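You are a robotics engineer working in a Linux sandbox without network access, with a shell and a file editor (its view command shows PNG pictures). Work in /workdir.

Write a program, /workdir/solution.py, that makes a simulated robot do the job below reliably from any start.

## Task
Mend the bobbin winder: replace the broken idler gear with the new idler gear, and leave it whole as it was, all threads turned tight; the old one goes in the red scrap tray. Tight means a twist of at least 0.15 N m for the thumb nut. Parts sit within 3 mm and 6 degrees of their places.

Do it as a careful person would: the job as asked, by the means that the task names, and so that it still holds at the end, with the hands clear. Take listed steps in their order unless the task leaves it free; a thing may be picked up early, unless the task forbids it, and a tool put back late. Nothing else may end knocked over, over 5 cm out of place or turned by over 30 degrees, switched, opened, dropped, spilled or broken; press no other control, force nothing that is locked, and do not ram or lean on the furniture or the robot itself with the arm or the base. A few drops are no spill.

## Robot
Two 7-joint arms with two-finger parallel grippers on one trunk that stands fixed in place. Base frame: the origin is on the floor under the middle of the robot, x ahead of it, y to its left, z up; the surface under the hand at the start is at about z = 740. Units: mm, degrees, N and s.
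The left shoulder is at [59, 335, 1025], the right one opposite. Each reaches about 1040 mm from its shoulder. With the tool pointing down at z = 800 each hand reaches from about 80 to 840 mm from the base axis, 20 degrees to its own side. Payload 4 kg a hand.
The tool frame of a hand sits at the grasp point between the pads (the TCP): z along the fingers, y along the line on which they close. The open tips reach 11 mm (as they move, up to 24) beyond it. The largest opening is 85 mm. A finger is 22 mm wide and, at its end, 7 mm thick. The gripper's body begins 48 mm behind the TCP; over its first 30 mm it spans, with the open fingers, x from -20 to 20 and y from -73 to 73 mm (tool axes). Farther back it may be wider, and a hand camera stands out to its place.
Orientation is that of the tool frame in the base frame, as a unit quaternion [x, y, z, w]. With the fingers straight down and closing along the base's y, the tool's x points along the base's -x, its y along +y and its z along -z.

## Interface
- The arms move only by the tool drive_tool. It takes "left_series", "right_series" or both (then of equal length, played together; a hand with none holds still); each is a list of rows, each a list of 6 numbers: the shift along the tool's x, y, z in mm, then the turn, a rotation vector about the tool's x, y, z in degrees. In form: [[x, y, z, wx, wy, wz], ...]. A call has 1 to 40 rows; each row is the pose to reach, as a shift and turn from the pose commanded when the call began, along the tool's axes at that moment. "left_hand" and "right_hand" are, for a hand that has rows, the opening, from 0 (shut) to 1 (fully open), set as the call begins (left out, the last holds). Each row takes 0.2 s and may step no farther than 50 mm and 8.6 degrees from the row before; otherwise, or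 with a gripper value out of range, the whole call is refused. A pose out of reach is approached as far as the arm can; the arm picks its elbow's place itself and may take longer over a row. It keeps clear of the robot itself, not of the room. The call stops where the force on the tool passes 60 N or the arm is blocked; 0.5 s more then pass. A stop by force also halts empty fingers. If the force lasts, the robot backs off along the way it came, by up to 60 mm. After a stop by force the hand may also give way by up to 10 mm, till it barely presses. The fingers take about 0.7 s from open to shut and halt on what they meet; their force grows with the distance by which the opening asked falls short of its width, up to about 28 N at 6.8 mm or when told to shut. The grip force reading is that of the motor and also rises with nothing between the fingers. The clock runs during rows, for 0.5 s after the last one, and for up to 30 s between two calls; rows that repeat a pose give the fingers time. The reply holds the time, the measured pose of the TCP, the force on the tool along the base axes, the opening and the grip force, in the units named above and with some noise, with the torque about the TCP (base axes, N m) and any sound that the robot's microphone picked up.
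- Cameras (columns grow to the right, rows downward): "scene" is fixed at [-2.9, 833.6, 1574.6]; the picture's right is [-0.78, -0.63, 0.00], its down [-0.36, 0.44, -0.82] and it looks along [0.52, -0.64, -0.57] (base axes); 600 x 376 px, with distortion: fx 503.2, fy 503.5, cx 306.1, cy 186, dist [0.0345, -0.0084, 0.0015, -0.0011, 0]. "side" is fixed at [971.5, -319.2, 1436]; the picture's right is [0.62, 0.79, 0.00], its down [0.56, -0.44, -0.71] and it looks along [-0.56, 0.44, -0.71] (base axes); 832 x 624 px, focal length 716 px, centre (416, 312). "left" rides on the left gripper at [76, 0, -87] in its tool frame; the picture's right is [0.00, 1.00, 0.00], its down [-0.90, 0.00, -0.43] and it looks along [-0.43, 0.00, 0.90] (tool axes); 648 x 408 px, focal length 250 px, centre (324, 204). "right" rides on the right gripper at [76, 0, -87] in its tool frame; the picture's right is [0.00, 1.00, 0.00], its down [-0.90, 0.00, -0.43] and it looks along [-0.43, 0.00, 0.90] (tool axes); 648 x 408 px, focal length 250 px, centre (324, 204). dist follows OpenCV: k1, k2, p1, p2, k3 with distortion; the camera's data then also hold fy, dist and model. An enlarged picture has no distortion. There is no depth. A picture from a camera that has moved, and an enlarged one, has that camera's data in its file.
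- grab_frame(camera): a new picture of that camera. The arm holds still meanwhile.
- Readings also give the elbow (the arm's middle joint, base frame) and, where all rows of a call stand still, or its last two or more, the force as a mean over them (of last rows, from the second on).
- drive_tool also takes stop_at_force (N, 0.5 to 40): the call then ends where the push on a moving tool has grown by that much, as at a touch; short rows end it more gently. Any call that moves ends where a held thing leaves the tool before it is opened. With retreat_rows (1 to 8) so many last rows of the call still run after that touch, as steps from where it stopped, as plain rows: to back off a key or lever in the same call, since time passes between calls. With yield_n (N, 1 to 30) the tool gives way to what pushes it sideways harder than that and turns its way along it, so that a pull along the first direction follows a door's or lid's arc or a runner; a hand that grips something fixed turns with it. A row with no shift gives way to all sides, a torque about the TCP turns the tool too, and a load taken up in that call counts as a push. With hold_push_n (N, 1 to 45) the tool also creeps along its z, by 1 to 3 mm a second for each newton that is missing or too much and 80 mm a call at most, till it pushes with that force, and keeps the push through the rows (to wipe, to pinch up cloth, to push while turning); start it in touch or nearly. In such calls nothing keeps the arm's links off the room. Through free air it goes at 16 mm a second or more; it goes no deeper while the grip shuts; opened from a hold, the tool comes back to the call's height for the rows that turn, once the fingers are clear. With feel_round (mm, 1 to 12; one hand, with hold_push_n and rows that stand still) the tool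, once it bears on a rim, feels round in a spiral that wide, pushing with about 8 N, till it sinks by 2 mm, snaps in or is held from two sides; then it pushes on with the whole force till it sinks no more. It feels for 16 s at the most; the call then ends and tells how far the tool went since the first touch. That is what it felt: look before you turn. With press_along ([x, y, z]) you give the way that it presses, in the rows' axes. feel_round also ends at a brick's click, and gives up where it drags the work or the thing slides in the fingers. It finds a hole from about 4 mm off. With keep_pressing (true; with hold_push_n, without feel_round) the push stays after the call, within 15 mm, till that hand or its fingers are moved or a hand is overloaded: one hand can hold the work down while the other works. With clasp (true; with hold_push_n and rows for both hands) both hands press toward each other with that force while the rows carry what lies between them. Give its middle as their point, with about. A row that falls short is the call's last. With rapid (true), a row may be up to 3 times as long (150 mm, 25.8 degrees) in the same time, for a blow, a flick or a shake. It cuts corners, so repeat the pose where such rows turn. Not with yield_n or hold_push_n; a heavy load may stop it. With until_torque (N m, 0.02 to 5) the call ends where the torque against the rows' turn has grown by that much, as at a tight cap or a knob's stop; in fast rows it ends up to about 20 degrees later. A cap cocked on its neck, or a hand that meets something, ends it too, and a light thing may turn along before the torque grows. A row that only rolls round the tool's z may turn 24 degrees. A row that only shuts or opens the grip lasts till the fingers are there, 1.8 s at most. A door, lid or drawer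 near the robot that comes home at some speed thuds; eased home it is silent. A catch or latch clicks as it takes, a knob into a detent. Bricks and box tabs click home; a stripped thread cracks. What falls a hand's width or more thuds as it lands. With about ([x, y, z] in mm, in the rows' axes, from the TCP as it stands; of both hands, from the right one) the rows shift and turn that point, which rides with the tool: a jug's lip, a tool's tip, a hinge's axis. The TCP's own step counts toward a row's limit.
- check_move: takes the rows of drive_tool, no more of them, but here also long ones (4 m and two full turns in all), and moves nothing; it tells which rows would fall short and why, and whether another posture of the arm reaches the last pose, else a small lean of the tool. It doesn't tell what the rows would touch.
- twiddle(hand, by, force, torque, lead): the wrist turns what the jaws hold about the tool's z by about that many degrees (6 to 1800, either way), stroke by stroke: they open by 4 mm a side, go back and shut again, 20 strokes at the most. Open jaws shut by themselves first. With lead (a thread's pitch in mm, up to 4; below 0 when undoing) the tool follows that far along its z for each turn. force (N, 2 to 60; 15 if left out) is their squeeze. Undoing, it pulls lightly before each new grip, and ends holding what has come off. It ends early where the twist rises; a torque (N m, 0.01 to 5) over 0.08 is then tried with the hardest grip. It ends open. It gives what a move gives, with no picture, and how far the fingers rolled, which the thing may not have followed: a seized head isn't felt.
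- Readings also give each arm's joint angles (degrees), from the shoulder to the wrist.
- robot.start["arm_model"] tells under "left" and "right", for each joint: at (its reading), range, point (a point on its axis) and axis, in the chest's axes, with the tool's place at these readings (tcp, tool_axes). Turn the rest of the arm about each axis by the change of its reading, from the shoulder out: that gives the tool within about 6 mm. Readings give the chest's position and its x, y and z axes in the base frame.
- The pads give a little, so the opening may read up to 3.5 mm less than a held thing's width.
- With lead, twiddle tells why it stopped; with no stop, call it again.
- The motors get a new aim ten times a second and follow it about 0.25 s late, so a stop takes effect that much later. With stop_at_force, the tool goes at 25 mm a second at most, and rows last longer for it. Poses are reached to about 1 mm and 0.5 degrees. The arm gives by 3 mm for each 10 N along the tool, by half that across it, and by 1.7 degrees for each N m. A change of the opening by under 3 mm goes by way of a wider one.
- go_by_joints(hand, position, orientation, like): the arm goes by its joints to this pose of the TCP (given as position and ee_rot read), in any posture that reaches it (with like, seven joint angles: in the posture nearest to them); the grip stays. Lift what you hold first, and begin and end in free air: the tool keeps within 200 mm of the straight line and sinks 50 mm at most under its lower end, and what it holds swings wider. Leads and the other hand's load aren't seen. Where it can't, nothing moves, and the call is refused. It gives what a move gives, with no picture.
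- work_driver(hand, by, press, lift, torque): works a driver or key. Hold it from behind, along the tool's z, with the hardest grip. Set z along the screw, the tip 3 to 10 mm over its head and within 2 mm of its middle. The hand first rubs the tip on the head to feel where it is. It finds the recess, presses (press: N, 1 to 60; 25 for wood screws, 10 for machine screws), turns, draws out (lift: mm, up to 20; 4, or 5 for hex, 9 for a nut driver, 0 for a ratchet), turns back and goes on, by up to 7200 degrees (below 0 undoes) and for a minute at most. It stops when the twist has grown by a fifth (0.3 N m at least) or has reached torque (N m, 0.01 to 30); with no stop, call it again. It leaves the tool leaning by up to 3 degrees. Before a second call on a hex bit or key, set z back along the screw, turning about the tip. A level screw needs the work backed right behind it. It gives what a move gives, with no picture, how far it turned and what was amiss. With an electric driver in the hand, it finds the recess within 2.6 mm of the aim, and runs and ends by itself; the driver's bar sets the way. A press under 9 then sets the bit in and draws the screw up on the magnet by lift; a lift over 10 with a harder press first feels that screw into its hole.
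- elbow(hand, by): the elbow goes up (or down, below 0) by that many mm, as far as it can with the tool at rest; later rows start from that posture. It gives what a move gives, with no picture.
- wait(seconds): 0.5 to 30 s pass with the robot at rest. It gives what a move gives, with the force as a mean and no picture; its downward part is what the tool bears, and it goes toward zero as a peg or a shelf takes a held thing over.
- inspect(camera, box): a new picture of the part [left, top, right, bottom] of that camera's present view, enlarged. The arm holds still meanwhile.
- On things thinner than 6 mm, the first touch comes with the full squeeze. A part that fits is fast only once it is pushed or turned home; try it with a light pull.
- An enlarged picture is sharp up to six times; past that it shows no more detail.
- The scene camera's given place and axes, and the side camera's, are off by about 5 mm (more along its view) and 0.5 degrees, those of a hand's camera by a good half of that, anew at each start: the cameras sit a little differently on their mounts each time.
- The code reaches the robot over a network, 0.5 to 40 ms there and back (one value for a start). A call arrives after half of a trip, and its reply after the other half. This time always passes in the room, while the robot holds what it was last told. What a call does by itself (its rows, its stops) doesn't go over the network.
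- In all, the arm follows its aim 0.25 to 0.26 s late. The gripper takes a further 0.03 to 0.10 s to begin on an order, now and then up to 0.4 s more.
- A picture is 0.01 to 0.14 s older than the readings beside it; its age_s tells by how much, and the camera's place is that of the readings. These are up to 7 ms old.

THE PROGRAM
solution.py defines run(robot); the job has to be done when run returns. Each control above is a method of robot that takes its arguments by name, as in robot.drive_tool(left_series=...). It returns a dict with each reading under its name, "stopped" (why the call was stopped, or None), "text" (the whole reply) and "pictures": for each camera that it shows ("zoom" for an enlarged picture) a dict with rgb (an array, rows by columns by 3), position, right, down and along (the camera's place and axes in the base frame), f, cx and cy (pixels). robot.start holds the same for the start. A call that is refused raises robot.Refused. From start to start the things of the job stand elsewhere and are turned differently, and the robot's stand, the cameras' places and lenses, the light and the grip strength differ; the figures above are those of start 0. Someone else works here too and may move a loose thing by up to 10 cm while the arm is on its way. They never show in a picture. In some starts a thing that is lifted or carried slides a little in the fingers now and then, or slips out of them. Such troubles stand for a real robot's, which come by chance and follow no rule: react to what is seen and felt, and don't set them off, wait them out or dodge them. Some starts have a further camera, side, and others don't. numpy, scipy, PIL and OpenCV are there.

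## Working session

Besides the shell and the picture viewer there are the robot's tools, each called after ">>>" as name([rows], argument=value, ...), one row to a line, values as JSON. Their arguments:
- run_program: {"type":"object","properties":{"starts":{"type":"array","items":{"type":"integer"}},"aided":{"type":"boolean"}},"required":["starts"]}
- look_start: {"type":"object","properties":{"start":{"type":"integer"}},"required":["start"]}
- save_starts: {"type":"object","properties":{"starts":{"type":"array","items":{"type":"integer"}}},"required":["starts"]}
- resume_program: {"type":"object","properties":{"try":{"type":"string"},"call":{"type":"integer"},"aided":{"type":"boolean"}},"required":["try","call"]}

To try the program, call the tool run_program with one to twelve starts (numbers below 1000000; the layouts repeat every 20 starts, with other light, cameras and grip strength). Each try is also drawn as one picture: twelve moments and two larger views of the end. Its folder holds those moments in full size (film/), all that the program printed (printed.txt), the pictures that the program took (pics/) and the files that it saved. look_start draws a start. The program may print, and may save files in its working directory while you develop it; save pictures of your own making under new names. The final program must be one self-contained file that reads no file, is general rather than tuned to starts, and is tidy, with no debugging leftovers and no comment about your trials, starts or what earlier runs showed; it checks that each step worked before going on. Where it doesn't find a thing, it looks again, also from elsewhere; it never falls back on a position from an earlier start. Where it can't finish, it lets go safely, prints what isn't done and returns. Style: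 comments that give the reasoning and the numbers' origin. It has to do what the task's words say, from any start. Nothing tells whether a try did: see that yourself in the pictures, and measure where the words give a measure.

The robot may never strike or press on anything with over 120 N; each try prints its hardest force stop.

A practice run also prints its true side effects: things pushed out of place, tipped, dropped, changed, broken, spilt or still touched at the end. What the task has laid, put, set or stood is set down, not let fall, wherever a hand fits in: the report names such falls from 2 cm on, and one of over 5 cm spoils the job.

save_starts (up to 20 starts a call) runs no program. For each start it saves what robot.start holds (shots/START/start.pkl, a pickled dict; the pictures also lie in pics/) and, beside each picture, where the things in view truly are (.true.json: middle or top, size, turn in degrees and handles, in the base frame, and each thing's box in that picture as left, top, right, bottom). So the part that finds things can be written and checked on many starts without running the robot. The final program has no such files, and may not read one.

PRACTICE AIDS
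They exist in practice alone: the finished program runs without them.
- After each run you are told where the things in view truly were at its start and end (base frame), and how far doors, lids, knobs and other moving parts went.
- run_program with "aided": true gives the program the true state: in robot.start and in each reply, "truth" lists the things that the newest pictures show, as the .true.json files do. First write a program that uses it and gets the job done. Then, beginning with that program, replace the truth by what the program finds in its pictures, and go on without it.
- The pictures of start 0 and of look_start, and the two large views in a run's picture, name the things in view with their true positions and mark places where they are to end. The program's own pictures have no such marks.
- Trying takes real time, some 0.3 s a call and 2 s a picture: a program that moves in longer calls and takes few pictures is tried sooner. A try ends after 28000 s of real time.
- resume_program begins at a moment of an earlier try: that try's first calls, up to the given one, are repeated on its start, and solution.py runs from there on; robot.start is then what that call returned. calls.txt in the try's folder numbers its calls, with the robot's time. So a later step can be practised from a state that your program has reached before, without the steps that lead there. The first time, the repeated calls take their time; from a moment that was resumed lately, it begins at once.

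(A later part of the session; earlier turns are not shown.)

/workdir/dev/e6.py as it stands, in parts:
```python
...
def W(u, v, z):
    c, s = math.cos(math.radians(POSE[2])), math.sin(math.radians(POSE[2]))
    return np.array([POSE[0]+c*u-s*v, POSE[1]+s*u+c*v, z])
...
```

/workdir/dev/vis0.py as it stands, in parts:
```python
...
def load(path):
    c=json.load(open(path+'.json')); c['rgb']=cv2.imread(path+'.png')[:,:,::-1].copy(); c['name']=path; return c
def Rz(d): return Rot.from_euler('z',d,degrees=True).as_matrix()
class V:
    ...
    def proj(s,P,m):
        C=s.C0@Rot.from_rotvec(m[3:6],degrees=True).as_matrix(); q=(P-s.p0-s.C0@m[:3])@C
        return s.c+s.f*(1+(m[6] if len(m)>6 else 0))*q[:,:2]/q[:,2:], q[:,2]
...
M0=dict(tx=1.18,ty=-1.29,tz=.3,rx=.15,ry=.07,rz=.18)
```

```bash
cd /workdir; cat dev/vis0.py; cat dev/ba3.py; cat dev/e9.py; cat dev/lg.py; cat dev/mont.py
```

```text
"""dev tool: bundle adjustment of outlines with free dimensions"""
import json, glob, math, numpy as np, cv2
from scipy.spatial.transform import Rotation as Rot
from scipy.optimize import least_squares
def load(path):
    c=json.load(open(path+'.json')); c['rgb']=cv2.imread(path+'.png')[:,:,::-1].copy(); c['name']=path; return c
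def Rz(d): return Rot.from_euler('z',d,degrees=True).as_matrix()
class V:
    def __init__(s,pic):
        s.pic=pic; s.img=cv2.GaussianBlur(pic['rgb'].astype(np.float32),(0,0),0.7)
        U,_,Vt=np.linalg.svd(np.array([pic['right'],pic['down'],pic['along']]).T); s.C0=U@Vt; s.p0=np.array(pic['position'],float)
        s.f=pic['f']; s.c=np.array([pic['cx'],pic['cy']])-0.5
    def proj(s,P,m):
        C=s.C0@Rot.from_rotvec(m[3:6],degrees=True).as_matrix(); q=(P-s.p0-s.C0@m[:3])@C
        return s.c+s.f*(1+(m[6] if len(m)>6 else 0))*q[:,:2]/q[:,2:], q[:,2]
def ring(r,z,u=0,v=0,n=48,ph=0):
    a=np.arange(n)*2*np.pi/n+ph; return np.c_[u+r*np.cos(a),v+r*np.sin(a),np.full(n,z)]
def lathe(prof,u=0,v=0,n=48,ph=0): return np.vstack([ring(r,z,u,v,n,ph) for r,z in prof])
def rbox(a,b,z0,z1,r):
    P=[]
    for sx in (1,-1):
      for sy in (1,-1):
        for z,sz in ((z0+r,-1),(z1-r,1)):
          for el in np.radians([0,22.5,45,67.5,90]):
            for az in np.radians([0,30,60,90]):
                P.append([sx*(a-r+r*np.cos(el)*np.cos(az)),sy*(b-r+r*np.cos(el)*np.sin(az)),z+sz*r*np.sin(el)])
    return np.array(P)
def outline(uv,step):
    h=cv2.convexHull(uv.astype(np.float32),returnPoints=False)[:,0]; i,j=h,np.roll(h,-1)
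    d=uv[j]-uv[i]; L=np.hypot(*d.T); cum=np.r_[0,np.cumsum(L)]; s=np.arange(step/2,cum[-1],step)
    k=np.searchsorted(cum,s)-1; t=(s-cum[k])/L[k]; n=np.c_[d[k,1],-d[k,0]]/L[k,None]
    return i[k],j[k],t,n
CH={'teal':(-1,1,0),'dark':(-.33,-.33,-.33),'light':(.33,.33,.33),'grey':(-.5,-.5,1),'any':None,'red':(1,0,0),'brass':(1,0,-1),'brown':(1,-1,0)}
def search(v,uv,n,rng,ch,thr):
    o=np.arange(-rng-2,rng+2.01,0.5); tn=np.c_[-n[:,1],n[:,0]]; prof=0
    for k in (-1.5,0,1.5):
        g=(uv+k*tn)[:,None]+o[None,:,None]*n[:,None]; prof=prof+cv2.remap(v.img,g[...,0].astype(np.float32),g[...,1].astype(np.float32),cv2.INTER_LINEAR,borderMode=cv2.BORDER_REPLICATE)/3
    d=prof[:,:-4]-prof[:,4:]; s=np.linalg.norm(d,axis=2)/1.73 if CH[ch] is None else d@np.array(CH[ch]); oo=o[2:-2]
    pk=(s[:,1:-1]>=s[:,:-2])&(s[:,1:-1]>s[:,2:]); w=np.where(pk,s[:,1:-1]*np.exp(-.5*(oo[1:-1]/rng)**2),0); k=w.argmax(1)+1; r=np.arange(len(k))
    a,b,c=s[r,k-1],s[r,k],s[r,k+1]; off=oo[k]+.25*(a-c)/np.minimum(a-2*b+c,-1e-6)
    H,W=v.img.shape[:2]; ok=(w.max(1)>thr)&(uv[:,0]>3)&(uv[:,0]<W-4)&(uv[:,1]>3)&(uv[:,1]<H-4)
    return off,ok
def ba(views,model,x,free,ranges,prior={},out=None,step=5,verbose=True):
    """model(x, vi) -> list of (name, points, channel, [occluder points])"""
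    x=dict(x); M=lambda x:np.array([x.get(k,0.) for k in ('tx','ty','tz','rx','ry','rz','df')])
    x0=dict(x)
    for rng in ranges:
        obs=[]
        for vi,v in enumerate(views):
            for pi,(name,P,ch,occ) in enumerate(model(x,vi)):
                uv,z=v.proj(P,M(x))
                if z.min()<10: continue
                i,j,t,n=outline(uv,step)
                if not len(i): continue
                t=t*z[i]/(t*z[i]+(1-t)*z[j]); S=P[i]*(1-t[:,None])+P[j]*t[:,None]; q,zz=v.proj(S,M(x)); sc=zz/v.f
                off,ok=search(v,q,n,max(1.5,rng/np.median(sc)),ch,4)
                for O in occ:
                    hull=cv2.convexHull(v.proj(O,M(x))[0].astype(np.float32))
                    ok&=np.array([cv2.pointPolygonTest(hull,(float(a),float(b)),True)<-3 for a,b in q])
                if ok.any(): obs.append((vi,pi,name,i[ok],j[ok],t[ok],n[ok],(q+off[:,None]*n)[ok],sc[ok]))
        def res(p,split=False):
            y=dict(x); y.update(zip(free,p)); ms={}; r=[]
            for vi,pi,name,i,j,t,n,m,sc in obs:
                if vi not in ms: ms[vi]=model(y,vi)
                P=ms[vi][pi][1]; r.append(((views[vi].proj(P[i]*(1-t[:,None])+P[j]*t[:,None],M(y))[0]-m)*n).sum(1)*sc)
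            if split: return r
            return np.concatenate(r+[[(y[k]-x0.get(k,0))/prior.get(k,10)*0.1 for k in free]])
        o=least_squares(res,[x.get(k,0.) for k in free],loss='cauchy',f_scale=max(rng/4,0.1),max_nfev=8,diff_step=None)
        x.update(zip(free,o.x))
    rs=res(o.x,True)
    if verbose:
        print({k:round(float(x[k]),2 if k!='df' else 4) for k in free})
        st={}
        for ob,r in zip(obs,rs): st.setdefault(ob[2],[]).append(r)
        print('  ',{k:(len(np.concatenate(r)),round(float(np.median(np.concatenate(r))),2),round(float(np.median(abs(np.concatenate(r)))),2)) for k,r in st.items()})
    if out:
        ims=[]
        for vi,v in enumerate(views):
            im=v.pic['rgb'][:,:,::-1].copy()
            for ob,r in zip(obs,rs):
                if ob[0]==vi:
                    for m,e,n,sc in zip(ob[7],r,ob[6],ob[8]):
                        cv2.circle(im,tuple(np.round((m+n*e/sc)*16).astype(int).tolist()),14,(0,255,0) if abs(e)<.15 else (255,0,0) if e>0 else (0,0,255),-1,cv2.LINE_AA,4)
            ims.append(cv2.resize(im,(648,408)))
        c=min(3,len(ims))
        while len(ims)%c: ims.append(ims[0]*0)
        cv2.imwrite(out,np.vstack([np.hstack(ims[r:r+c]) for r in range(0,len(ims),c)]))
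    return x
_a=np.radians(25.5); NC=np.array([[0,1,0],[-np.cos(_a),0,-np.sin(_a)],[-np.sin(_a),0,np.cos(_a)]]).T
def toolpose(v):
    R=v.C0@NC.T; return R, v.p0-R@[76.2,0,-87]
def fingers(v,w):
    R,p=toolpose(v)
    return [np.array([[x,s*y,z] for x in (-11.5,11.5) for y,z in ((w/2-.3,24.5),(w/2+12,24.5),(w/2-.3,-20),(w/2+25,-20))])@R.T+p for s in (1,-1)]
M0=dict(tx=1.18,ty=-1.29,tz=.3,rx=.15,ry=.07,rz=.18)
import sys; sys.path.insert(0,'dev')
from vis0 import *
TP=np.load('dev/true_pose.npy')
for s in (21,38):
  fs=[f[:-5] for f in sorted(glob.glob(f'runs/009_start{s}/pics/*_zoom.json')) if 'true' not in f]
  A=[V(load(n)) for n in fs]; 
  views=A[:5]; FG=[fingers(v,w) for v,w in zip(views,(85,85,85,85,36))]
  def crank(x,K,F):
    hub=K(lathe([(x['hr']-x['hc'],x['hb']),(x['hr'],x['hb']+x['hc']),(x['hr'],x['hz']-x['hc']),(x['hr']-x['hc'],x['hz'])]))
    knob=K(lathe([(x['k0'],x['z0']),(x['k1'],x['z1']),(x['k3'],x['z3'])],0,-x['kv'],n=24))
    top=K(ring(x['k3'],x['z3'],0,-x['kv'],n=24))
    arm=K(np.array([[a*x['aw'],b,z] for a in (-1,1) for b in (0,-x['al']) for z in (x['a0'],x['a1'])]))
    return [('hub',hub,'any',F+[knob,arm]),('knob',knob,'any',F),('ktop',top,'any',F),('arm',arm,'any',F+[knob,hub]),('htop',K(ring(x['hr']-x['hc'],x['hz'])),'any',F+[knob])]
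  def model(x,vi):
    if vi>=5:
        K=lambda P:(P-[0,0,56])@Rot.from_euler('xz',[x['tilt'],x['yaw']],degrees=True).as_matrix().T+[x['X'],x['Y'],x['Z']]
        return crank(x,K,FG[vi])
    T=lambda P:P@Rz(x['th']).T+[x['x'],x['y'],x['z']]
    K=lambda P:T(P@Rz(x['cy']).T+[-35,0,0])
    C=crank(x,K,FG[vi])
    nuts=[T(lathe([(11.1,56.9),(12.2,58),(12.2,68.9),(11.1,70)],u,n=12)) for u in (-77,75)]
    plate=T(np.array([[-1+a*88,b*13,z] for a in(1,-1) for b in (1,-1) for z in (46,54.)]))
    return [('bed',T(rbox(94.66,47.72,2.8,22,4.6)),'teal',FG[vi]+[c[1] for c in C]+nuts+[plate])]+[('nut',n,'dark',FG[vi]+[c[1] for c in C]) for n in nuts]+(C if x['on'] else [])
  p=TP[s%20]
  x=dict(on=0,x=p[0],y=p[1],z=740,th=p[2],cy=0,hr=11,hb=56,hz=80,hc=1,k0=5,z0=82,k1=8,z1=95,k3=5,z3=103,kv=36,aw=6,al=42,a0=75,a1=79)
  cam=['tx','ty','tz','rx','ry','rz']; pr=dict(tx=3,ty=3,tz=3,rx=.4,ry=.4,rz=.4)
  x=ba(views,model,x,['x','y','th']+cam,[6,4,2,1,.6],pr,step=6); print(p)
  views=A[:5]+A[7:11]; FG+=[fingers(v,w) for v,w in zip(A[7:11],(36,85,85,85))]
  R,q=toolpose(A[11]); c=q+31*R[:,2]
  x.update(on=1,tilt=32,yaw=0,X=c[0],Y=c[1],Z=c[2])
  x=ba(views,model,x,['X','Y','Z','tilt','yaw','cy'],[2,1.5,1],step=6)
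  x=ba(views,model,x,['X','Y','Z','tilt','yaw','cy','hr','hb','hz','hc','k0','z0','k1','z1','k3','z3','kv','aw','al','a0','a1'],[1.5,1,.6,.5],step=4,out='v/m.jpg')
UP = np.array([0, 0, 1.])
POSES = %s
def run(robot):
    robot = Rec(robot)
    L = Arm2(robot, 'left'); Rr = Arm2(robot, 'right')
    Rr.go([380,-380,1080])
    L.go([400,130,1110], still=1)
    r = robot.grab_frame(camera='left')
    b = truth(r, 'bobbin winder bed')[0]
    POSE = min(POSES, key=lambda p: math.hypot(p[0]-b['centre'][0], p[1]-b['centre'][1]) + abs(p[2]-b['yaw']))
    th = POSE[2]
    def W(u, v, z):
        c, s = math.cos(math.radians(th)), math.sin(math.radians(th))
        return np.array([POSE[0]+c*u-s*v, POSE[1]+s*u+c*v, z])
    p = W(75,0,824.5)
    def state(tag=''):
        r = L.last
        n = min(truth(r, 'thumb nut'), key=lambda t: np.hypot(*(t['centre'][:2]-p[:2])))
        b = truth(r, 'bobbin winder bed')[0]
        a = (n['yaw']-b['yaw']+180) %% 360-180
        note(tag, 't', r['time'], 'tool', round(yaw_of(L.meas()[1])-th-180, 1), 'nut', a, 'bed', round(b['yaw']-th), 'Tz', r['left_wrist_torque'][2], 'F', r['left_contact_force'], 'o', r['left_opening'], 'g', r['left_grasp_force'], [x[:200] for x in extra(r)])
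        return a
    y0 = th+180
    L.go(p+60*UP, y0, hand=31, turn=20, rapid=True); L.go(p+25*UP); L.go(p, step=10); L.settle(p)
    def reset():
        a = state('  reset')
        L.go(hand=31); L.go(None, y0+a, turn=20); L.settle(p); L.go(hand=0); L.go(None, y0+30, turn=8); state('  ready')
    L.go(hand=0); L.go(None, y0+20, turn=1, until_torque=0.1); state('undo 0.1')
    reset()
    for tq, sp in ((0.2, 2), (0.3, 2), (0.3, 6), (0.45, 6)):
        L.go(None, y0-50, turn=sp, until_torque=tq); state('until %%s %%s' %% (tq, sp))
        if (tq, sp) == (0.3, 6):
            L.go(hand=31); L.go(hand=0)
            L.go(None, L.yaw+12, turn=1, until_torque=0.15); state('undo 0.15')
        reset()
    L.go(None, y0-50, turn=20); state('plain fast'); reset()
    L.go(None, y0-50, turn=4, hold_push_n=12); state('push'); L.sync(); reset()
    for tq in (0.25, 0.4):
        L.last = robot.twiddle(hand='left', by=120, torque=tq, lead=1, force=40); L.p = L.meas()[0]; L.yaw = y0 + (yaw_of(L.meas()[1])-y0+180) %% 360-180
        state('twiddle %%s' %% tq)
        if tq < .3: reset()
    L.go(hand=31); L.go(L.p+60*UP)
import sys, json, numpy as np
from scipy.spatial.transform import Rotation as Rot
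lo,hi=int(sys.argv[2]),int(sys.argv[3]); S=sys.argv[4] if len(sys.argv)>4 else 'left'
for l in open(sys.argv[1]+'/log.txt'):
    d=json.loads(l); r=d['r']
    if not lo<=d['n']<=hi: continue
    if S+'_position' not in r or d['call'] in ('inspect','grab_frame'): print(d['n'],d['call']); continue
    R=Rot.from_quat(r[S+'_ee_rot']).as_matrix()
    ex=[x[:130] for x in r['text'].split('\n') if not x.startswith(('left_','right_','chest','time','left joints','right joints'))]
    print(d['n'],r['time'],r[S+'_position'],round(np.degrees(np.arctan2(-R[1,0],-R[0,0]))),[round(x) for x in r[S+'_joint angles']],r[S+'_contact_force'],r[S+'_wrist_torque'][2],r[S+'_opening'],r[S+'_grasp_force'],ex or '',[(t['centre'],t['tilt']) for t in r.get('truth',[]) if len(sys.argv)>5 and t['name']==sys.argv[5]] or '')
import sys, cv2, numpy as np
out, cols = sys.argv[1], int(sys.argv[2])
ims=[cv2.imread(f) for f in sys.argv[3:]]
h,w=ims[0].shape[:2]
ims=[cv2.resize(i,(w,h)) for i in ims]
for i,f in zip(ims,sys.argv[3:]): cv2.putText(i,f.split('/')[-1][:-4],(4,14),0,0.5,(255,0,255),1)
while len(ims)%cols: ims.append(ims[0]*0)
cv2.imwrite(out,np.vstack([np.hstack(ims[r:r+cols]) for r in range(0,len(ims),cols)]))
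```

```bash
cd /workdir; cat dev/e8.py | head -120; ls runs/008_start0/pics | head -100; cat shots/0/pics/*left.true.json | head -60
```

```text
UP = np.array([0, 0, 1.])
POSES = %s
def run(robot):
    robot = Rec(robot)
    L = Arm2(robot, 'left'); Rr = Arm2(robot, 'right')
    Rr.go([380,-380,1080])
    L.go([400,130,1110], still=1)
    r = robot.grab_frame(camera='left')
    b = truth(r, 'bobbin winder bed')[0]
    POSE = min(POSES, key=lambda p: math.hypot(p[0]-b['centre'][0], p[1]-b['centre'][1]) + abs(p[2]-b['yaw']))
    note(POSE, r['truth'])
    th = POSE[2]
    def W(u, v, z):
        c, s = math.cos(math.radians(th)), math.sin(math.radians(th))
        return np.array([POSE[0]+c*u-s*v, POSE[1]+s*u+c*v, z])
    zoom_at(robot, L, W(0,0,770), 200)
    az = lambda p: math.degrees(math.atan2(p[1]-335, p[0]-59))
    c = 172+1.15*az(W(0,0,0))
    for y in (c-110, c, c+110):
        L.go(W(0,0,910)-16*down(y)[:,0], y, turn=22, rapid=True, still=1); L.show('cal')
        zoom_at(robot, L, W(0,0,770), 175)
    note(robot.check_move(left_series=[[0,0,-10,0,0,0],[600,600,0,0,0,0]]))
    def at(p, yaw=None, hand=None, over=25, lean=None):
        L.go([p[0], p[1], 880], yaw, lean, hand=hand, turn=20, rapid=True); L.go(p+over*UP, still=1)
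        zoom_at(robot, L, W(0,0,770), 125)
        L.go(p, step=10); L.settle(p)
    yc = th+270
    at(W(-35,0,827), yc, 36); L.show('at crank')
    L.go(hand=0); L.show('grip'); zoom_at(robot, L, L.p+[0,0,-5]-10*L.R[:,0], 60)
    L.go(L.p+5*UP, step=1, still=0); L.show('pull'); tr(L.last, 'crank', 'bobbin winder bed')
    L.go(L.p+11*UP, step=2); L.show('pull'); tr(L.last, 'crank', 'bobbin winder bed')
    L.go(L.p+20*UP); zoom_at(robot, L, L.p+[0,0,-5]-10*L.R[:,0], 60)
    # park it leaned, knob pointing along -y; camera is opposite the knob
    d = truth(r, 'spares dish')[0]['centre']
    spot = np.array([d[0]+20, d[1]+150, 740.])
    yp = 270.
    L.go([spot[0], spot[1], 870], yp, step=30); L.show('over')
    Rl = down(yp, 32); note(Rl)
    tcp = spot + 10.5*math.sin(math.radians(32))*UP - 31*Rl[:,2]
    L.go(tcp+20*UP, yp, 32, step=25); L.show('leaned')
    L.go(tcp+4*UP); L.go(tcp-4*UP, step=2, stop_at_force=3); L.show('touch'); tr(L.last, 'crank')
    held = L.meas()[0]
    L.go(hand=36); tr(L.last, 'crank'); L.go(L.p-50*Rl[:,2], still=1); zoom_at(robot, L, spot+15*UP, 60); tr(L.last, 'crank')
    for y in (270, 180, 90):
        L.go(spot+110*UP-10*down(y)[:,0], y, 0, turn=20, rapid=True, still=1, hand=85); zoom_at(robot, L, spot+15*UP+[0,15,0], 70)
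    L.go(None, 270, turn=20, rapid=True)
    L.go(held-40*Rl[:,2], yp, 32, hand=36); L.go(held, step=10); L.settle(held); L.go(hand=0); L.show('regrip')
    zoom_at(robot, L, L.p+5*Rl[:,2]-10*L.R[:,0], 60)
    L.go(L.p+20*UP, step=10); L.go([spot[0], spot[1], 870], yp, 0, step=25)
    p = W(-35, 0, 839); L.go(p+30*UP, yc, step=30); L.go(p); L.settle(p); L.show('over shaft'); tr(L.last, 'crank')
    zoom_at(robot, L, L.p+[0,0,-5]-10*L.R[:,0], 60)
    L.go(L.p-16*UP, step=2, stop_at_force=3); L.show('press'); tr(L.last, 'crank', 'drive gear')
    for i in range(7):
        L.go(L.p-1.5*UP, still=2); L.show('press'); tr(L.last, 'crank')
        if L.F()[2] > 18: break
    L.go(hand=36); L.go(L.p+60*UP); tr(L.last, 'crank')
    y0 = th+180
    at(W(75,0,824.5), y0, 31)
    L.go(hand=0, still=3); L.show('grip nut')
    for dy in [4]*6+[10]*5+[-10]*4+[-5]*5+[-4]*14:
        L.go(None, L.yaw+dy, turn=10, still=3); L.show('turn'); tr(L.last, 'thumb nut', 'bobbin winder bed')
        if dy < 0 and abs(L.last['left_wrist_torque'][2]) > 0.4: break
    for dy in [4]*6:
        L.go(None, L.yaw+dy, turn=10, still=3); L.show('back'); tr(L.last, 'thumb nut', 'bobbin winder bed')
    L.go(hand=31); L.go(L.p+60*UP)
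235_zoom.json
235_zoom.png
239_zoom.json
239_zoom.png
240_zoom.json
240_zoom.png
251_left.json
251_left.png
258_zoom.json
258_zoom.png
260_zoom.json
260_zoom.png
279_zoom.json
279_zoom.png
281_zoom.json
281_zoom.png
316_zoom.json
316_zoom.png
333_zoom.json
333_zoom.png
335_zoom.json
335_zoom.png
374_zoom.json
374_zoom.png
377_zoom.json
377_zoom.png
384_zoom.json
384_zoom.png
387_zoom.json
387_zoom.png
401_zoom.json
401_zoom.png
{"time_s": 0.0, "things": [{"name": "bobbin winder bed", "centre": [549.0, 115.0, 773.0], "size": [190.0, 96.0, 66.0], "yaw": -105.0, "tilt": 0, "foot_top_z": [740.0, 806.0], "box": [163, 141, 307, 231]}, {"name": "drive gear", "centre": [558.0, 149.0, 784.0], "size": [53.0, 53.0, 44.0], "yaw": -105.0, "tilt": 0, "foot_top_z": [762.0, 805.0], "box": [240, 179, 279, 201]}, {"name": "spindle gear", "centre": [537.0, 74.0, 787.0], "size": [17.0, 17.0, 50.0], "yaw": -105.0, "tilt": 0, "foot_top_z": [762.0, 812.0], "box": [187, 178, 211, 200]}, {"name": "idler gear", "centre": [410.0, 50.0, 751.0], "size": [41.0, 41.0, 22.0], "yaw": -7.0, "tilt": 0, "foot_top_z": [740.0, 762.0], "box": [152, 66, 192, 105]}, {"name": "bridge plate", "centre": [549.0, 116.0, 790.0], "size": [176.0, 26.0, 8.0], "yaw": -105.0, "tilt": 0, "foot_top_z": [786.0, 794.0], "box": [161, 174, 295, 220]}, {"name": "thumb nut", "centre": [569.0, 189.0, 802.0], "size": [24.0, 24.0, 16.0], "yaw": -105.0, "tilt": 0, "foot_top_z": [794.0, 810.0], "box": [274, 208, 293, 227]}, {"name": "thumb nut", "centre": [529.0, 43.0, 802.0], "size": [24.0, 24.0, 16.0], "yaw": -105.0, "tilt": 0, "foot_top_z": [794.0, 810.0], "box": [153, 179, 178, 200]}, {"name": "crank", "centre": [542.0, 153.0, 820.0], "size": [22.0, 55.0, 47.0], "yaw": -105.0, "tilt": 0, "foot_top_z": [796.0, 843.0], "box": [240,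 184, 262, 224]}, {"name": "broken idler gear", "centre": [545.0, 103.0, 773.0], "size": [41.0, 41.0, 22.0], "yaw": -105.0, "tilt": 0, "foot_top_z": [762.0, 784.0], "box": [209, 175, 241, 192]}, {"name": "red scrap tray", "top": [585.0, -157.0, 744.0], "size": [100.0, 80.0], "yaw": 100.0}, {"name": "spares dish", "centre": [533.0, 362.0, 748.0], "size": [110.0, 90.0, 16.0], "yaw": -101.0, "tilt": 0, "foot_top_z": [740.0, 756.0], "box": [361, 142, 450, 212]}, {"name": "scrap tray", "centre": [585.0, -157.0, 748.0], "size": [110.0, 90.0, 16.0], "yaw": -80.0, "tilt": 0, "foot_top_z": [740.0, 756.0], "box": [15, 177, 114, 240]}, {"name": "bobbin winder leaflet", "centre": [782.0, 143.0, 873.0], "size": [420.0, 193.0, 265.0], "yaw": -86.0, "tilt": 0, "foot_top_z": [740.0, 1005.0], "box": [120, 253, 410, 408]}]}
```

View /workdir/start0/pics/000_side.png

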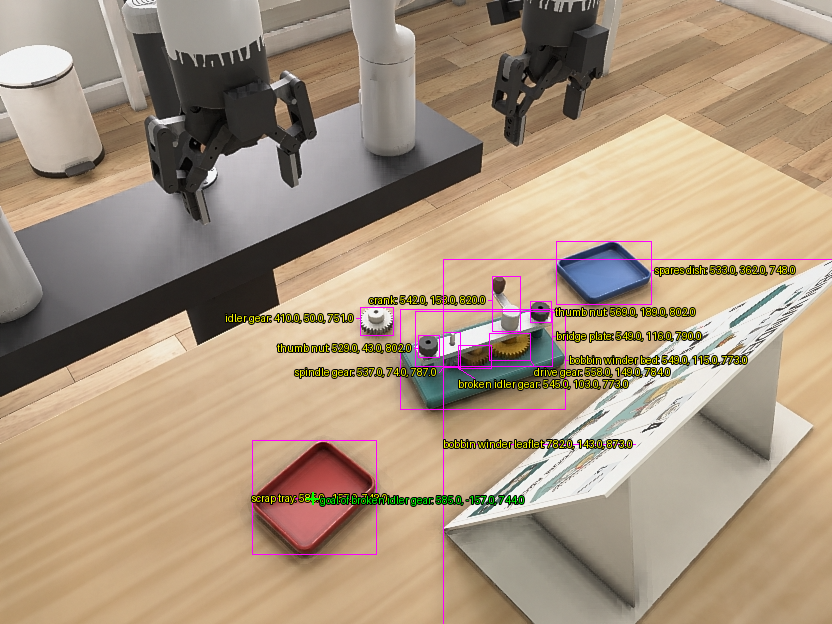

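```bash
cd /workdir; python3 dev/mont.py v/m.jpg 3 runs/009_start21/pics/003_left.png runs/009_start31/pics/003_left.png runs/009_start38/pics/003_left.png runs/010_start0/pics/003_left.png runs/010_start22/pics/003_left.png runs/010_start24/pics/003_left.png runs/010_start25/pics/003_left.png runs/010_start26/pics/003_left.png runs/010_start23/pics/003_left.png
```

```text
(no output)
```

View /workdir/v/m.jpg

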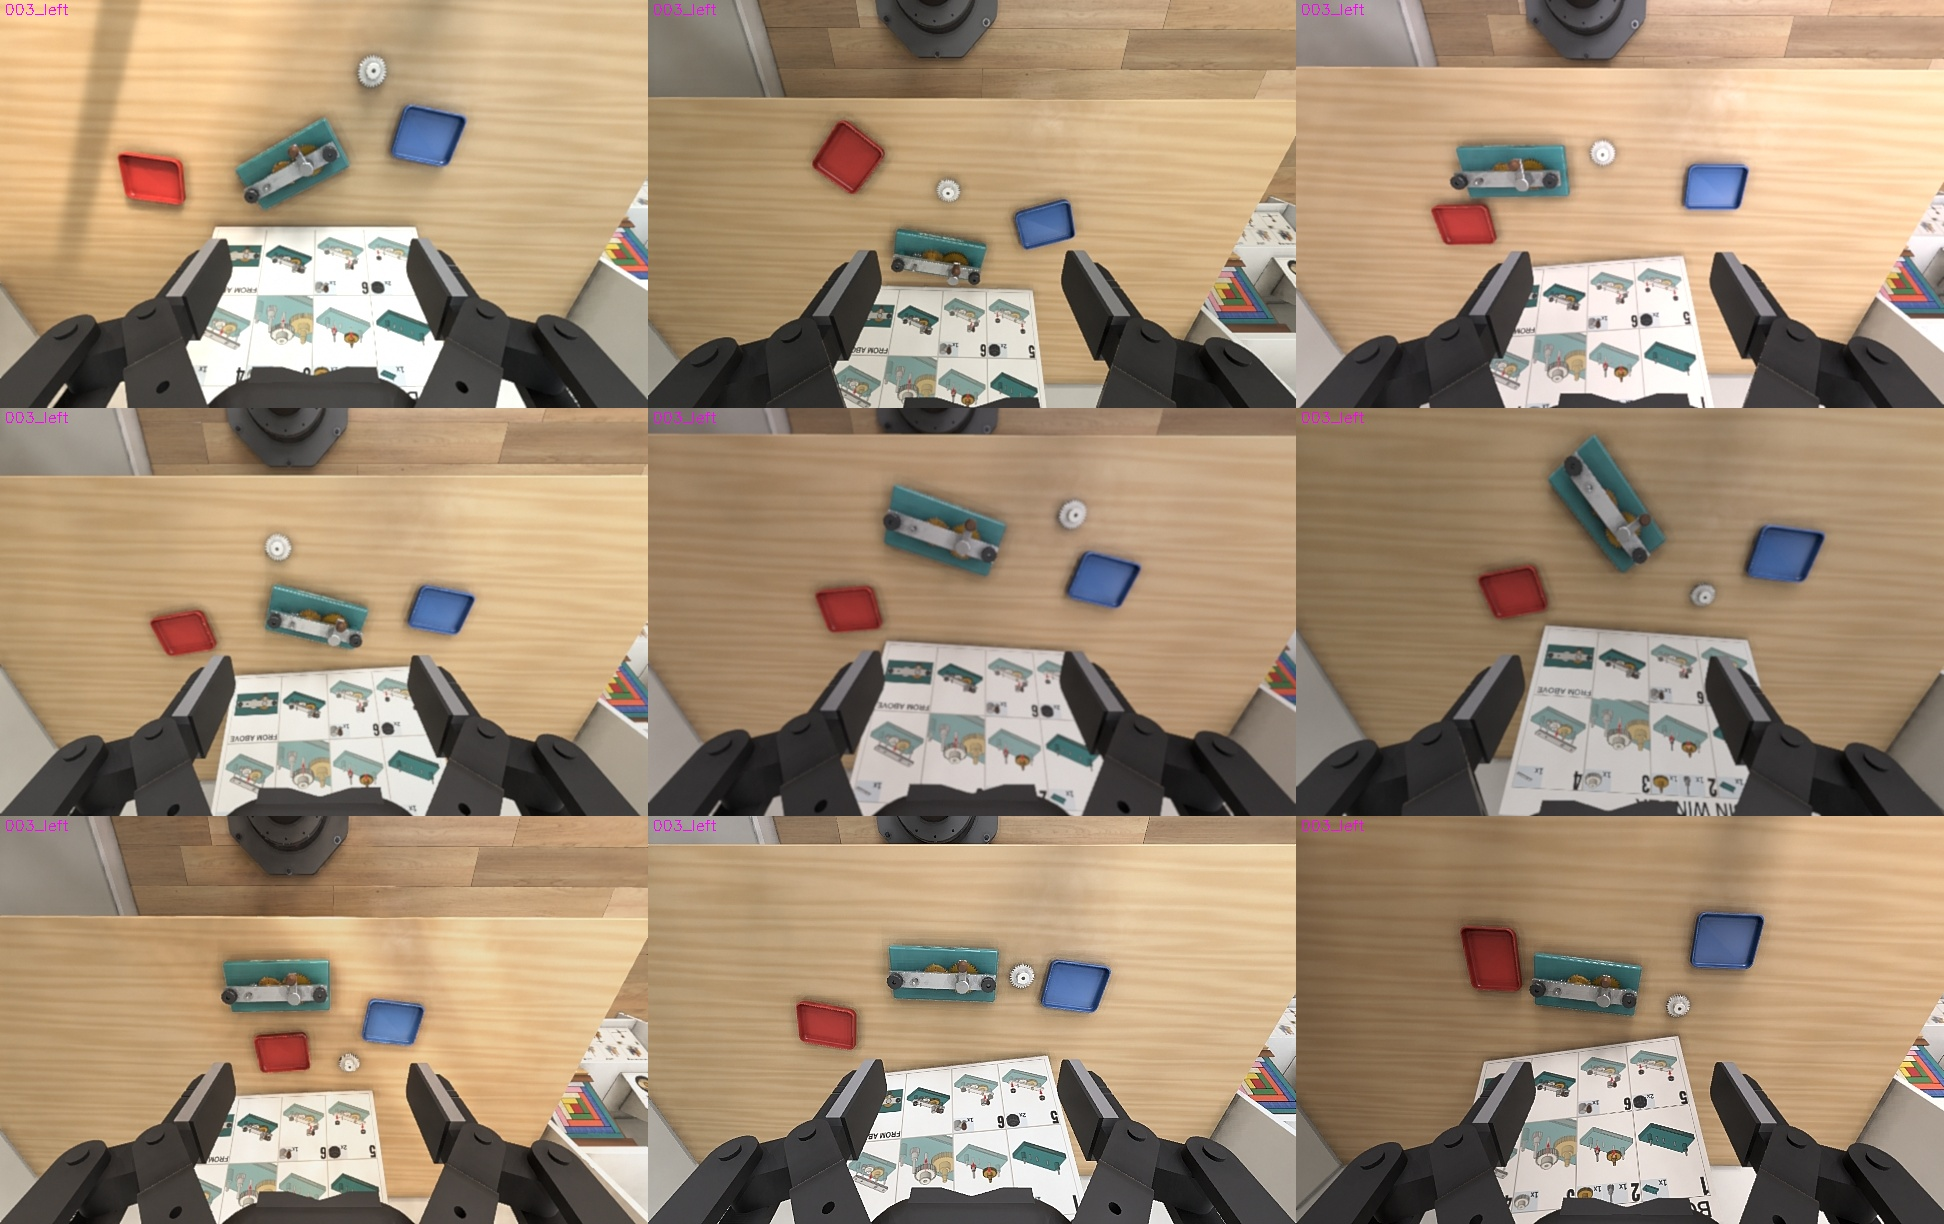

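```bash
cd /workdir; python3 dev/mont.py v/m.jpg 4 $(ls runs/008_start0/pics/*.png | grep -v true); python3 dev/mont.py v/m2.jpg 4 $(ls runs/007_start0/pics/*.png | grep -v true | head -20); ls runs/00[4567]_start0/pics/*.png | wc -l; ls runs/00[456]_start0/pics/*.png
```

```text
97
runs/004_start0/pics/000_left.png
runs/004_start0/pics/000_right.png
runs/004_start0/pics/000_scene.png
runs/004_start0/pics/000_side.png
runs/004_start0/pics/003_zoom.png
runs/004_start0/pics/004_zoom.png
runs/004_start0/pics/005_zoom.png
runs/004_start0/pics/008_zoom.png
runs/004_start0/pics/009_zoom.png
runs/004_start0/pics/010_zoom.png
runs/004_start0/pics/012_zoom.png
runs/004_start0/pics/013_zoom.png
runs/004_start0/pics/014_zoom.png
runs/004_start0/pics/018_zoom.png
runs/004_start0/pics/021_zoom.png
runs/004_start0/pics/022_zoom.png
runs/004_start0/pics/033_zoom.png
runs/004_start0/pics/034_zoom.png
runs/004_start0/pics/036_zoom.png
runs/004_start0/pics/037_zoom.png
runs/004_start0/pics/038_zoom.png
runs/005_start0/pics/000_left.png
runs/005_start0/pics/000_right.png
runs/005_start0/pics/000_scene.png
runs/005_start0/pics/000_side.png
runs/005_start0/pics/015_zoom.png
runs/005_start0/pics/020_zoom.png
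runs/005_start0/pics/024_zoom.png
runs/005_start0/pics/027_zoom.png
runs/005_start0/pics/030_zoom.png
runs/005_start0/pics/031_zoom.png
runs/005_start0/pics/033_zoom.png
runs/005_start0/pics/041_zoom.png
runs/005_start0/pics/045_zoom.png
runs/005_start0/pics/049_zoom.png
runs/005_start0/pics/052_zoom.png
runs/005_start0/pics/055_zoom.png
runs/005_start0/pics/057_zoom.png
runs/005_start0/pics/058_zoom.png
runs/005_start0/pics/060_zoom.png
runs/005_start0/pics/068_zoom.png
runs/005_start0/pics/071_zoom.png
runs/005_start0/pics/072_zoom.png
runs/005_start0/pics/073_zoom.png
runs/005_start0/pics/075_zoom.png
runs/005_start0/pics/076_zoom.png
runs/005_start0/pics/077_zoom.png
runs/005_start0/pics/078_zoom.png
runs/006_start0/pics/000_left.png
runs/006_start0/pics/000_right.png
runs/006_start0/pics/000_scene.png
runs/006_start0/pics/000_side.png
runs/006_start0/pics/016_zoom.png
runs/006_start0/pics/019_zoom.png
runs/006_start0/pics/021_zoom.png
runs/006_start0/pics/023_zoom.png
runs/006_start0/pics/025_zoom.png
runs/006_start0/pics/028_zoom.png
runs/006_start0/pics/031_zoom.png
runs/006_start0/pics/033_zoom.png
runs/006_start0/pics/036_zoom.png
```

View /workdir/v/m.jpg

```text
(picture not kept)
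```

View /workdir/v/m2.jpg

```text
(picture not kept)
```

```bash
cd /workdir; python3 dev/mont.py v/m2.jpg 4 $(ls runs/007_start0/pics/*.png | grep -v true | tail -n +21); python3 -c "
import cv2; im=cv2.imread('v/m2.jpg'); print(im.shape); cv2.imwrite('v/m2.jpg',cv2.resize(im,None,fx=1800/im.shape[1],fy=1800/im.shape[1],interpolation=cv2.INTER_AREA))"; python3 - <<'E'
import json,glob,numpy as np
for s in range(20):
    T={}
    for f in glob.glob(f'shots/{s}/pics/*.true.json'):
        for t in json.load(open(f))['things']:
            if 'centre' in t: T[t['name']]=t
    print(s,*[ (n[:6],[int(x) for x in T[n]['centre'][:2]],int(T[n]['yaw'])) for n in ('bobbin winder bed','idler gear','scrap tray','spares dish','bobbin winder leaflet') if n in T])
E
```

```text
(1632, 2592, 3)
0 ('bobbin', [549, 115], -105) ('idler ', [410, 50], -7) ('scrap ', [585, -157], -80) ('spares', [533, 362], -101) ('bobbin', [782, 143], -86)
1 ('bobbin', [464, 72], -61) ('idler ', [308, 206], -27) ('scrap ', [487, -193], -99) ('spares', [410, 311], -101) ('bobbin', [693, 111], -90)
2 ('bobbin', [388, 82], -108) ('idler ', [358, 296], 100) ('scrap ', [534, -111], -84) ('spares', [472, 371], -103) ('bobbin', [719, 152], -94)
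3 ('bobbin', [466, 69], -97) ('idler ', [508, 242], 124) ('scrap ', [420, -96], 178) ('spares', [387, 311], -92) ('bobbin', [703, 58], -81)
4 ('bobbin', [350, 113], -142) ('idler ', [498, 288], 85) ('scrap ', [495, -71], -79) ('spares', [420, 419], -97) ('bobbin', [680, 180], -95)
5 ('bobbin', [465, 49], -89) ('idler ', [641, 188], -17) ('scrap ', [613, 46], 95) ('spares', [541, 269], -97)
6 ('bobbin', [446, 79], -92) ('idler ', [450, 221], -2) ('scrap ', [553, -162], -102) ('spares', [470, 320], -97) ('bobbin', [749, 97], -83)
7 ('bobbin', [551, 208], -124) ('idler ', [622, 442], 154) ('scrap ', [596, -107], -71) ('spares', [497, 410], -90) ('bobbin', [786, 203], -94)
8 ('bobbin', [501, 20], -123) ('idler ', [369, 205], -162) ('scrap ', [596, -177], -106) ('spares', [531, 321], -72) ('bobbin', [786, 76], -89)
9 ('bobbin', [492, -26], -54) ('idler ', [536, 161], -62) ('scrap ', [538, -233], -87) ('spares', [482, 277], -62) ('bobbin', [742, 27], -80)
10 ('bobbin', [459, 139], -91) ('idler ', [478, 299], 107) ('scrap ', [476, -54], -104) ('spares', [417, 420], -89) ('bobbin', [689, 166], -84)
11 ('bobbin', [659, 59], -102) ('idler ', [508, 85], 151) ('scrap ', [447, -92], 138) ('spares', [583, 279], -72) ('bobbin', [852, 60], -92)
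12 ('bobbin', [364, 108], -55) ('idler ', [367, 509], 64) ('scrap ', [476, -74], -91) ('spares', [397, 410], -90) ('bobbin', [690, 189], -98)
13 ('bobbin', [459, 82], -113) ('idler ', [455, 251], -20) ('scrap ', [538, -103], -98) ('spares', [446, 363], -87) ('bobbin', [728, 166], -85)
14 ('bobbin', [320, 106], -136) ('idler ', [427, 285], -57) ('scrap ', [500, 121], 171) ('spares', [387, 418], -96) ('bobbin', [696, 185], -96)
15 ('bobbin', [452, 115], -42) ('idler ', [266, 246], 154) ('scrap ', [475, -77], -92) ('spares', [428, 428], -90) ('bobbin', [706, 162], -83)
16 ('bobbin', [484, 196], -98) ('idler ', [478, 355], -78) ('scrap ', [573, -12], -111) ('spares', [533, 427], -79) ('bobbin', [793, 189], -79)
17 ('bobbin', [495, 138], -74) ('idler ', [302, 144], 74) ('scrap ', [542, -137], -99) ('spares', [459, 365], -85) ('bobbin', [725, 127], -89)
18 ('bobbin', [467, -63], -89) ('idler ', [432, 98], 0) ('scrap ', [582, -188], -88) ('spares', [497, 310], -90) ('bobbin', [777, 69], -84)
19 ('bobbin', [535, 119], -128) ('idler ', [372, 272], 10) ('scrap ', [532, -81], 124) ('spares', [504, 306], -91) ('bobbin', [800, 60], -95)
```

View /workdir/v/m2.jpg

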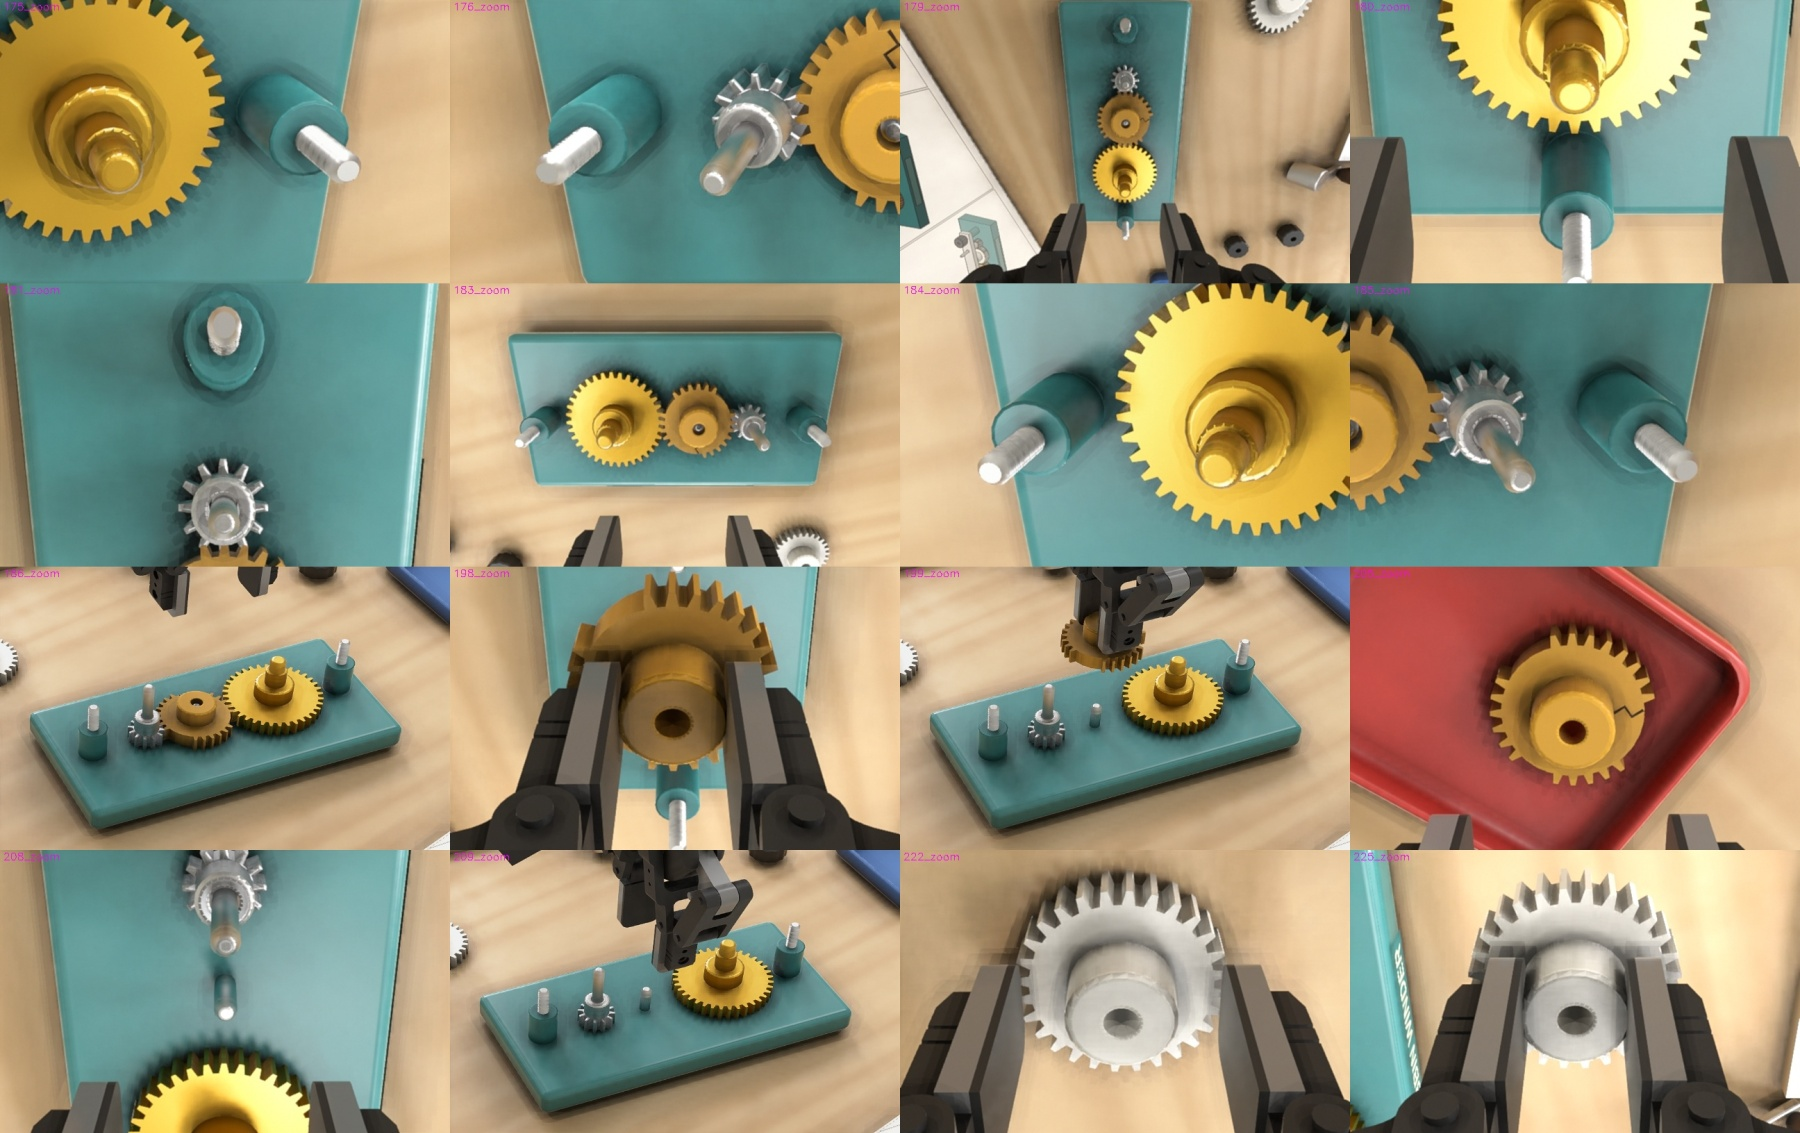

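```bash
cd /workdir; cat > dev/ortho.py <<'E'
import sys; sys.path.insert(0,'dev')
from vis0 import *
TP=np.load('dev/true_pose.npy'); m=np.array(list(M0.values()))
def ortho(name,c,z,half,th=0,n=700):
    v=V(load(name)); g=np.linspace(-half,half,n); X,Y=np.meshgrid(g,-g)
    P=np.c_[X.ravel(),Y.ravel(),0*X.ravel()]@Rz(th).T+[c[0],c[1],z]
    uv=v.proj(P,m)[0].astype(np.float32).reshape(n,n,2)
    im=cv2.remap(v.pic['rgb'][:,:,::-1],uv[...,0],uv[...,1],cv2.INTER_CUBIC); return im
def circ(im,half,rs,c=(0,0)):
    n=im.shape[0]; k=(n-1)/2/half
    for r in rs: cv2.circle(im,(int(((n-1)/2+c[0]*k)*16),int(((n-1)/2-c[1]*k)*16)),int(r*k*16),(255,0,255),1,cv2.LINE_AA,4)
    return im
p=TP[0]; W=lambda u,v:(Rz(p[2])@[u,v,0])[:2]+p[:2]
a=circ(ortho('runs/008_start0/pics/239_zoom',W(13,0),772,26,p[2]),26,[19,22.5])
b=circ(ortho('runs/008_start0/pics/239_zoom',W(13,0),784,13,p[2]),13,[3.4,10,11])
c=circ(ortho('runs/007_start0/pics/174_zoom',W(0,0),772,66,p[2]),66,[22.5],(13,0)); circ(c,66,[28.5],(-35,0)); circ(c,66,[10.5],(43,0))
d=cv2.resize(cv2.imread('runs/008_start0/pics/374_zoom.png')[120:260,570:710],(700,700),interpolation=cv2.INTER_CUBIC)
e=ortho('runs/010_start0/pics/003_left',(585,-157),756,70,-80)
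f=ortho('runs/007_start0/pics/206_zoom',(585,-157),756,70,-80)
for im in (e,f): cv2.rectangle(im,(350-275,350-225),(350+275,350+225),(255,0,255),1)
cv2.imwrite('v/m.jpg',np.vstack([np.hstack([a,b,c]),np.hstack([d,e,f])]))
E
python3 dev/ortho.py; grep -h twiddle runs/*/calls.txt | head; tail -3 runs/008_start0/calls.txt; grep -n "until\|0.5\|stroke" dev/e5.py dev/e6.py | head -20
```

```text
18 85.1 s twiddle
20 157.2 s twiddle
22 228.7 s twiddle
39 309.3 s twiddle
41 378.1 s twiddle
43 446.9 s twiddle
45 465.3 s twiddle
352 612.4 s drive_tool
353 613.3 s drive_tool
354 613.3 s inspect
dev/e5.py:16:            L.last = robot.wait(seconds=0.5); st('  wait')
dev/e5.py:23:    L.go(L.p+[0.5,0,0]); st('+.5x'); zoom_at(robot, L, W(75,0,810), 40)
dev/e5.py:24:    L.go(L.p+[0.5,0,0]); st('+.5x'); zoom_at(robot, L, W(75,0,810), 40)
dev/e5.py:25:    L.go(L.p+[0,0.5,0]); st('+.5y'); zoom_at(robot, L, W(75,0,810), 40)
dev/e5.py:26:    L.go(L.p+[-1,-0.5,0]); st('back'); zoom_at(robot, L, W(75,0,810), 40)
dev/e6.py:31:            L.go(L.p+0.5*UP, y0+180, hand=15, first=1, turn=23, rapid=True); L.show('stroke')Traceback (most recent call last):
  File "/workdir/dev/ortho.py", line 19, in <module>
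    f=ortho('runs/007_start0/pics/206_zoom',(585,-157),756,70,-80)
  File "/workdir/dev/ortho.py", line 5, in ortho
    v=V(load(name)); g=np.linspace(-half,half,n); X,Y=np.meshgrid(g,-g)
        ~~~~^^^^^^
  File "/workdir/dev/vis0.py", line 6, in load
    c=json.load(open(path+'.json')); c['rgb']=cv2.imread(path+'.png')[:,:,::-1].copy(); c['name']=path; return c
                ~~~~^^^^^^^^^^^^^^
FileNotFoundError: [Errno 2] No such file or directory: 'runs/007_start0/pics/206_zoom.json'
```

View /workdir/v/m.jpg

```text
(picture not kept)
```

```bash
cd /workdir; f=$(ls runs/007_start0/pics/20*_zoom.png | head -1); echo $f; sed -i "s#runs/007_start0/pics/206_zoom#${f%.png}#" dev/ortho.py; python3 dev/ortho.py && python3 -c "
import cv2; im=cv2.imread('v/m.jpg'); cv2.imwrite('v/m.jpg',cv2.resize(im,None,fx=.8,fy=.8,interpolation=cv2.INTER_AREA))"
```

```text
runs/007_start0/pics/205_zoom.png
```

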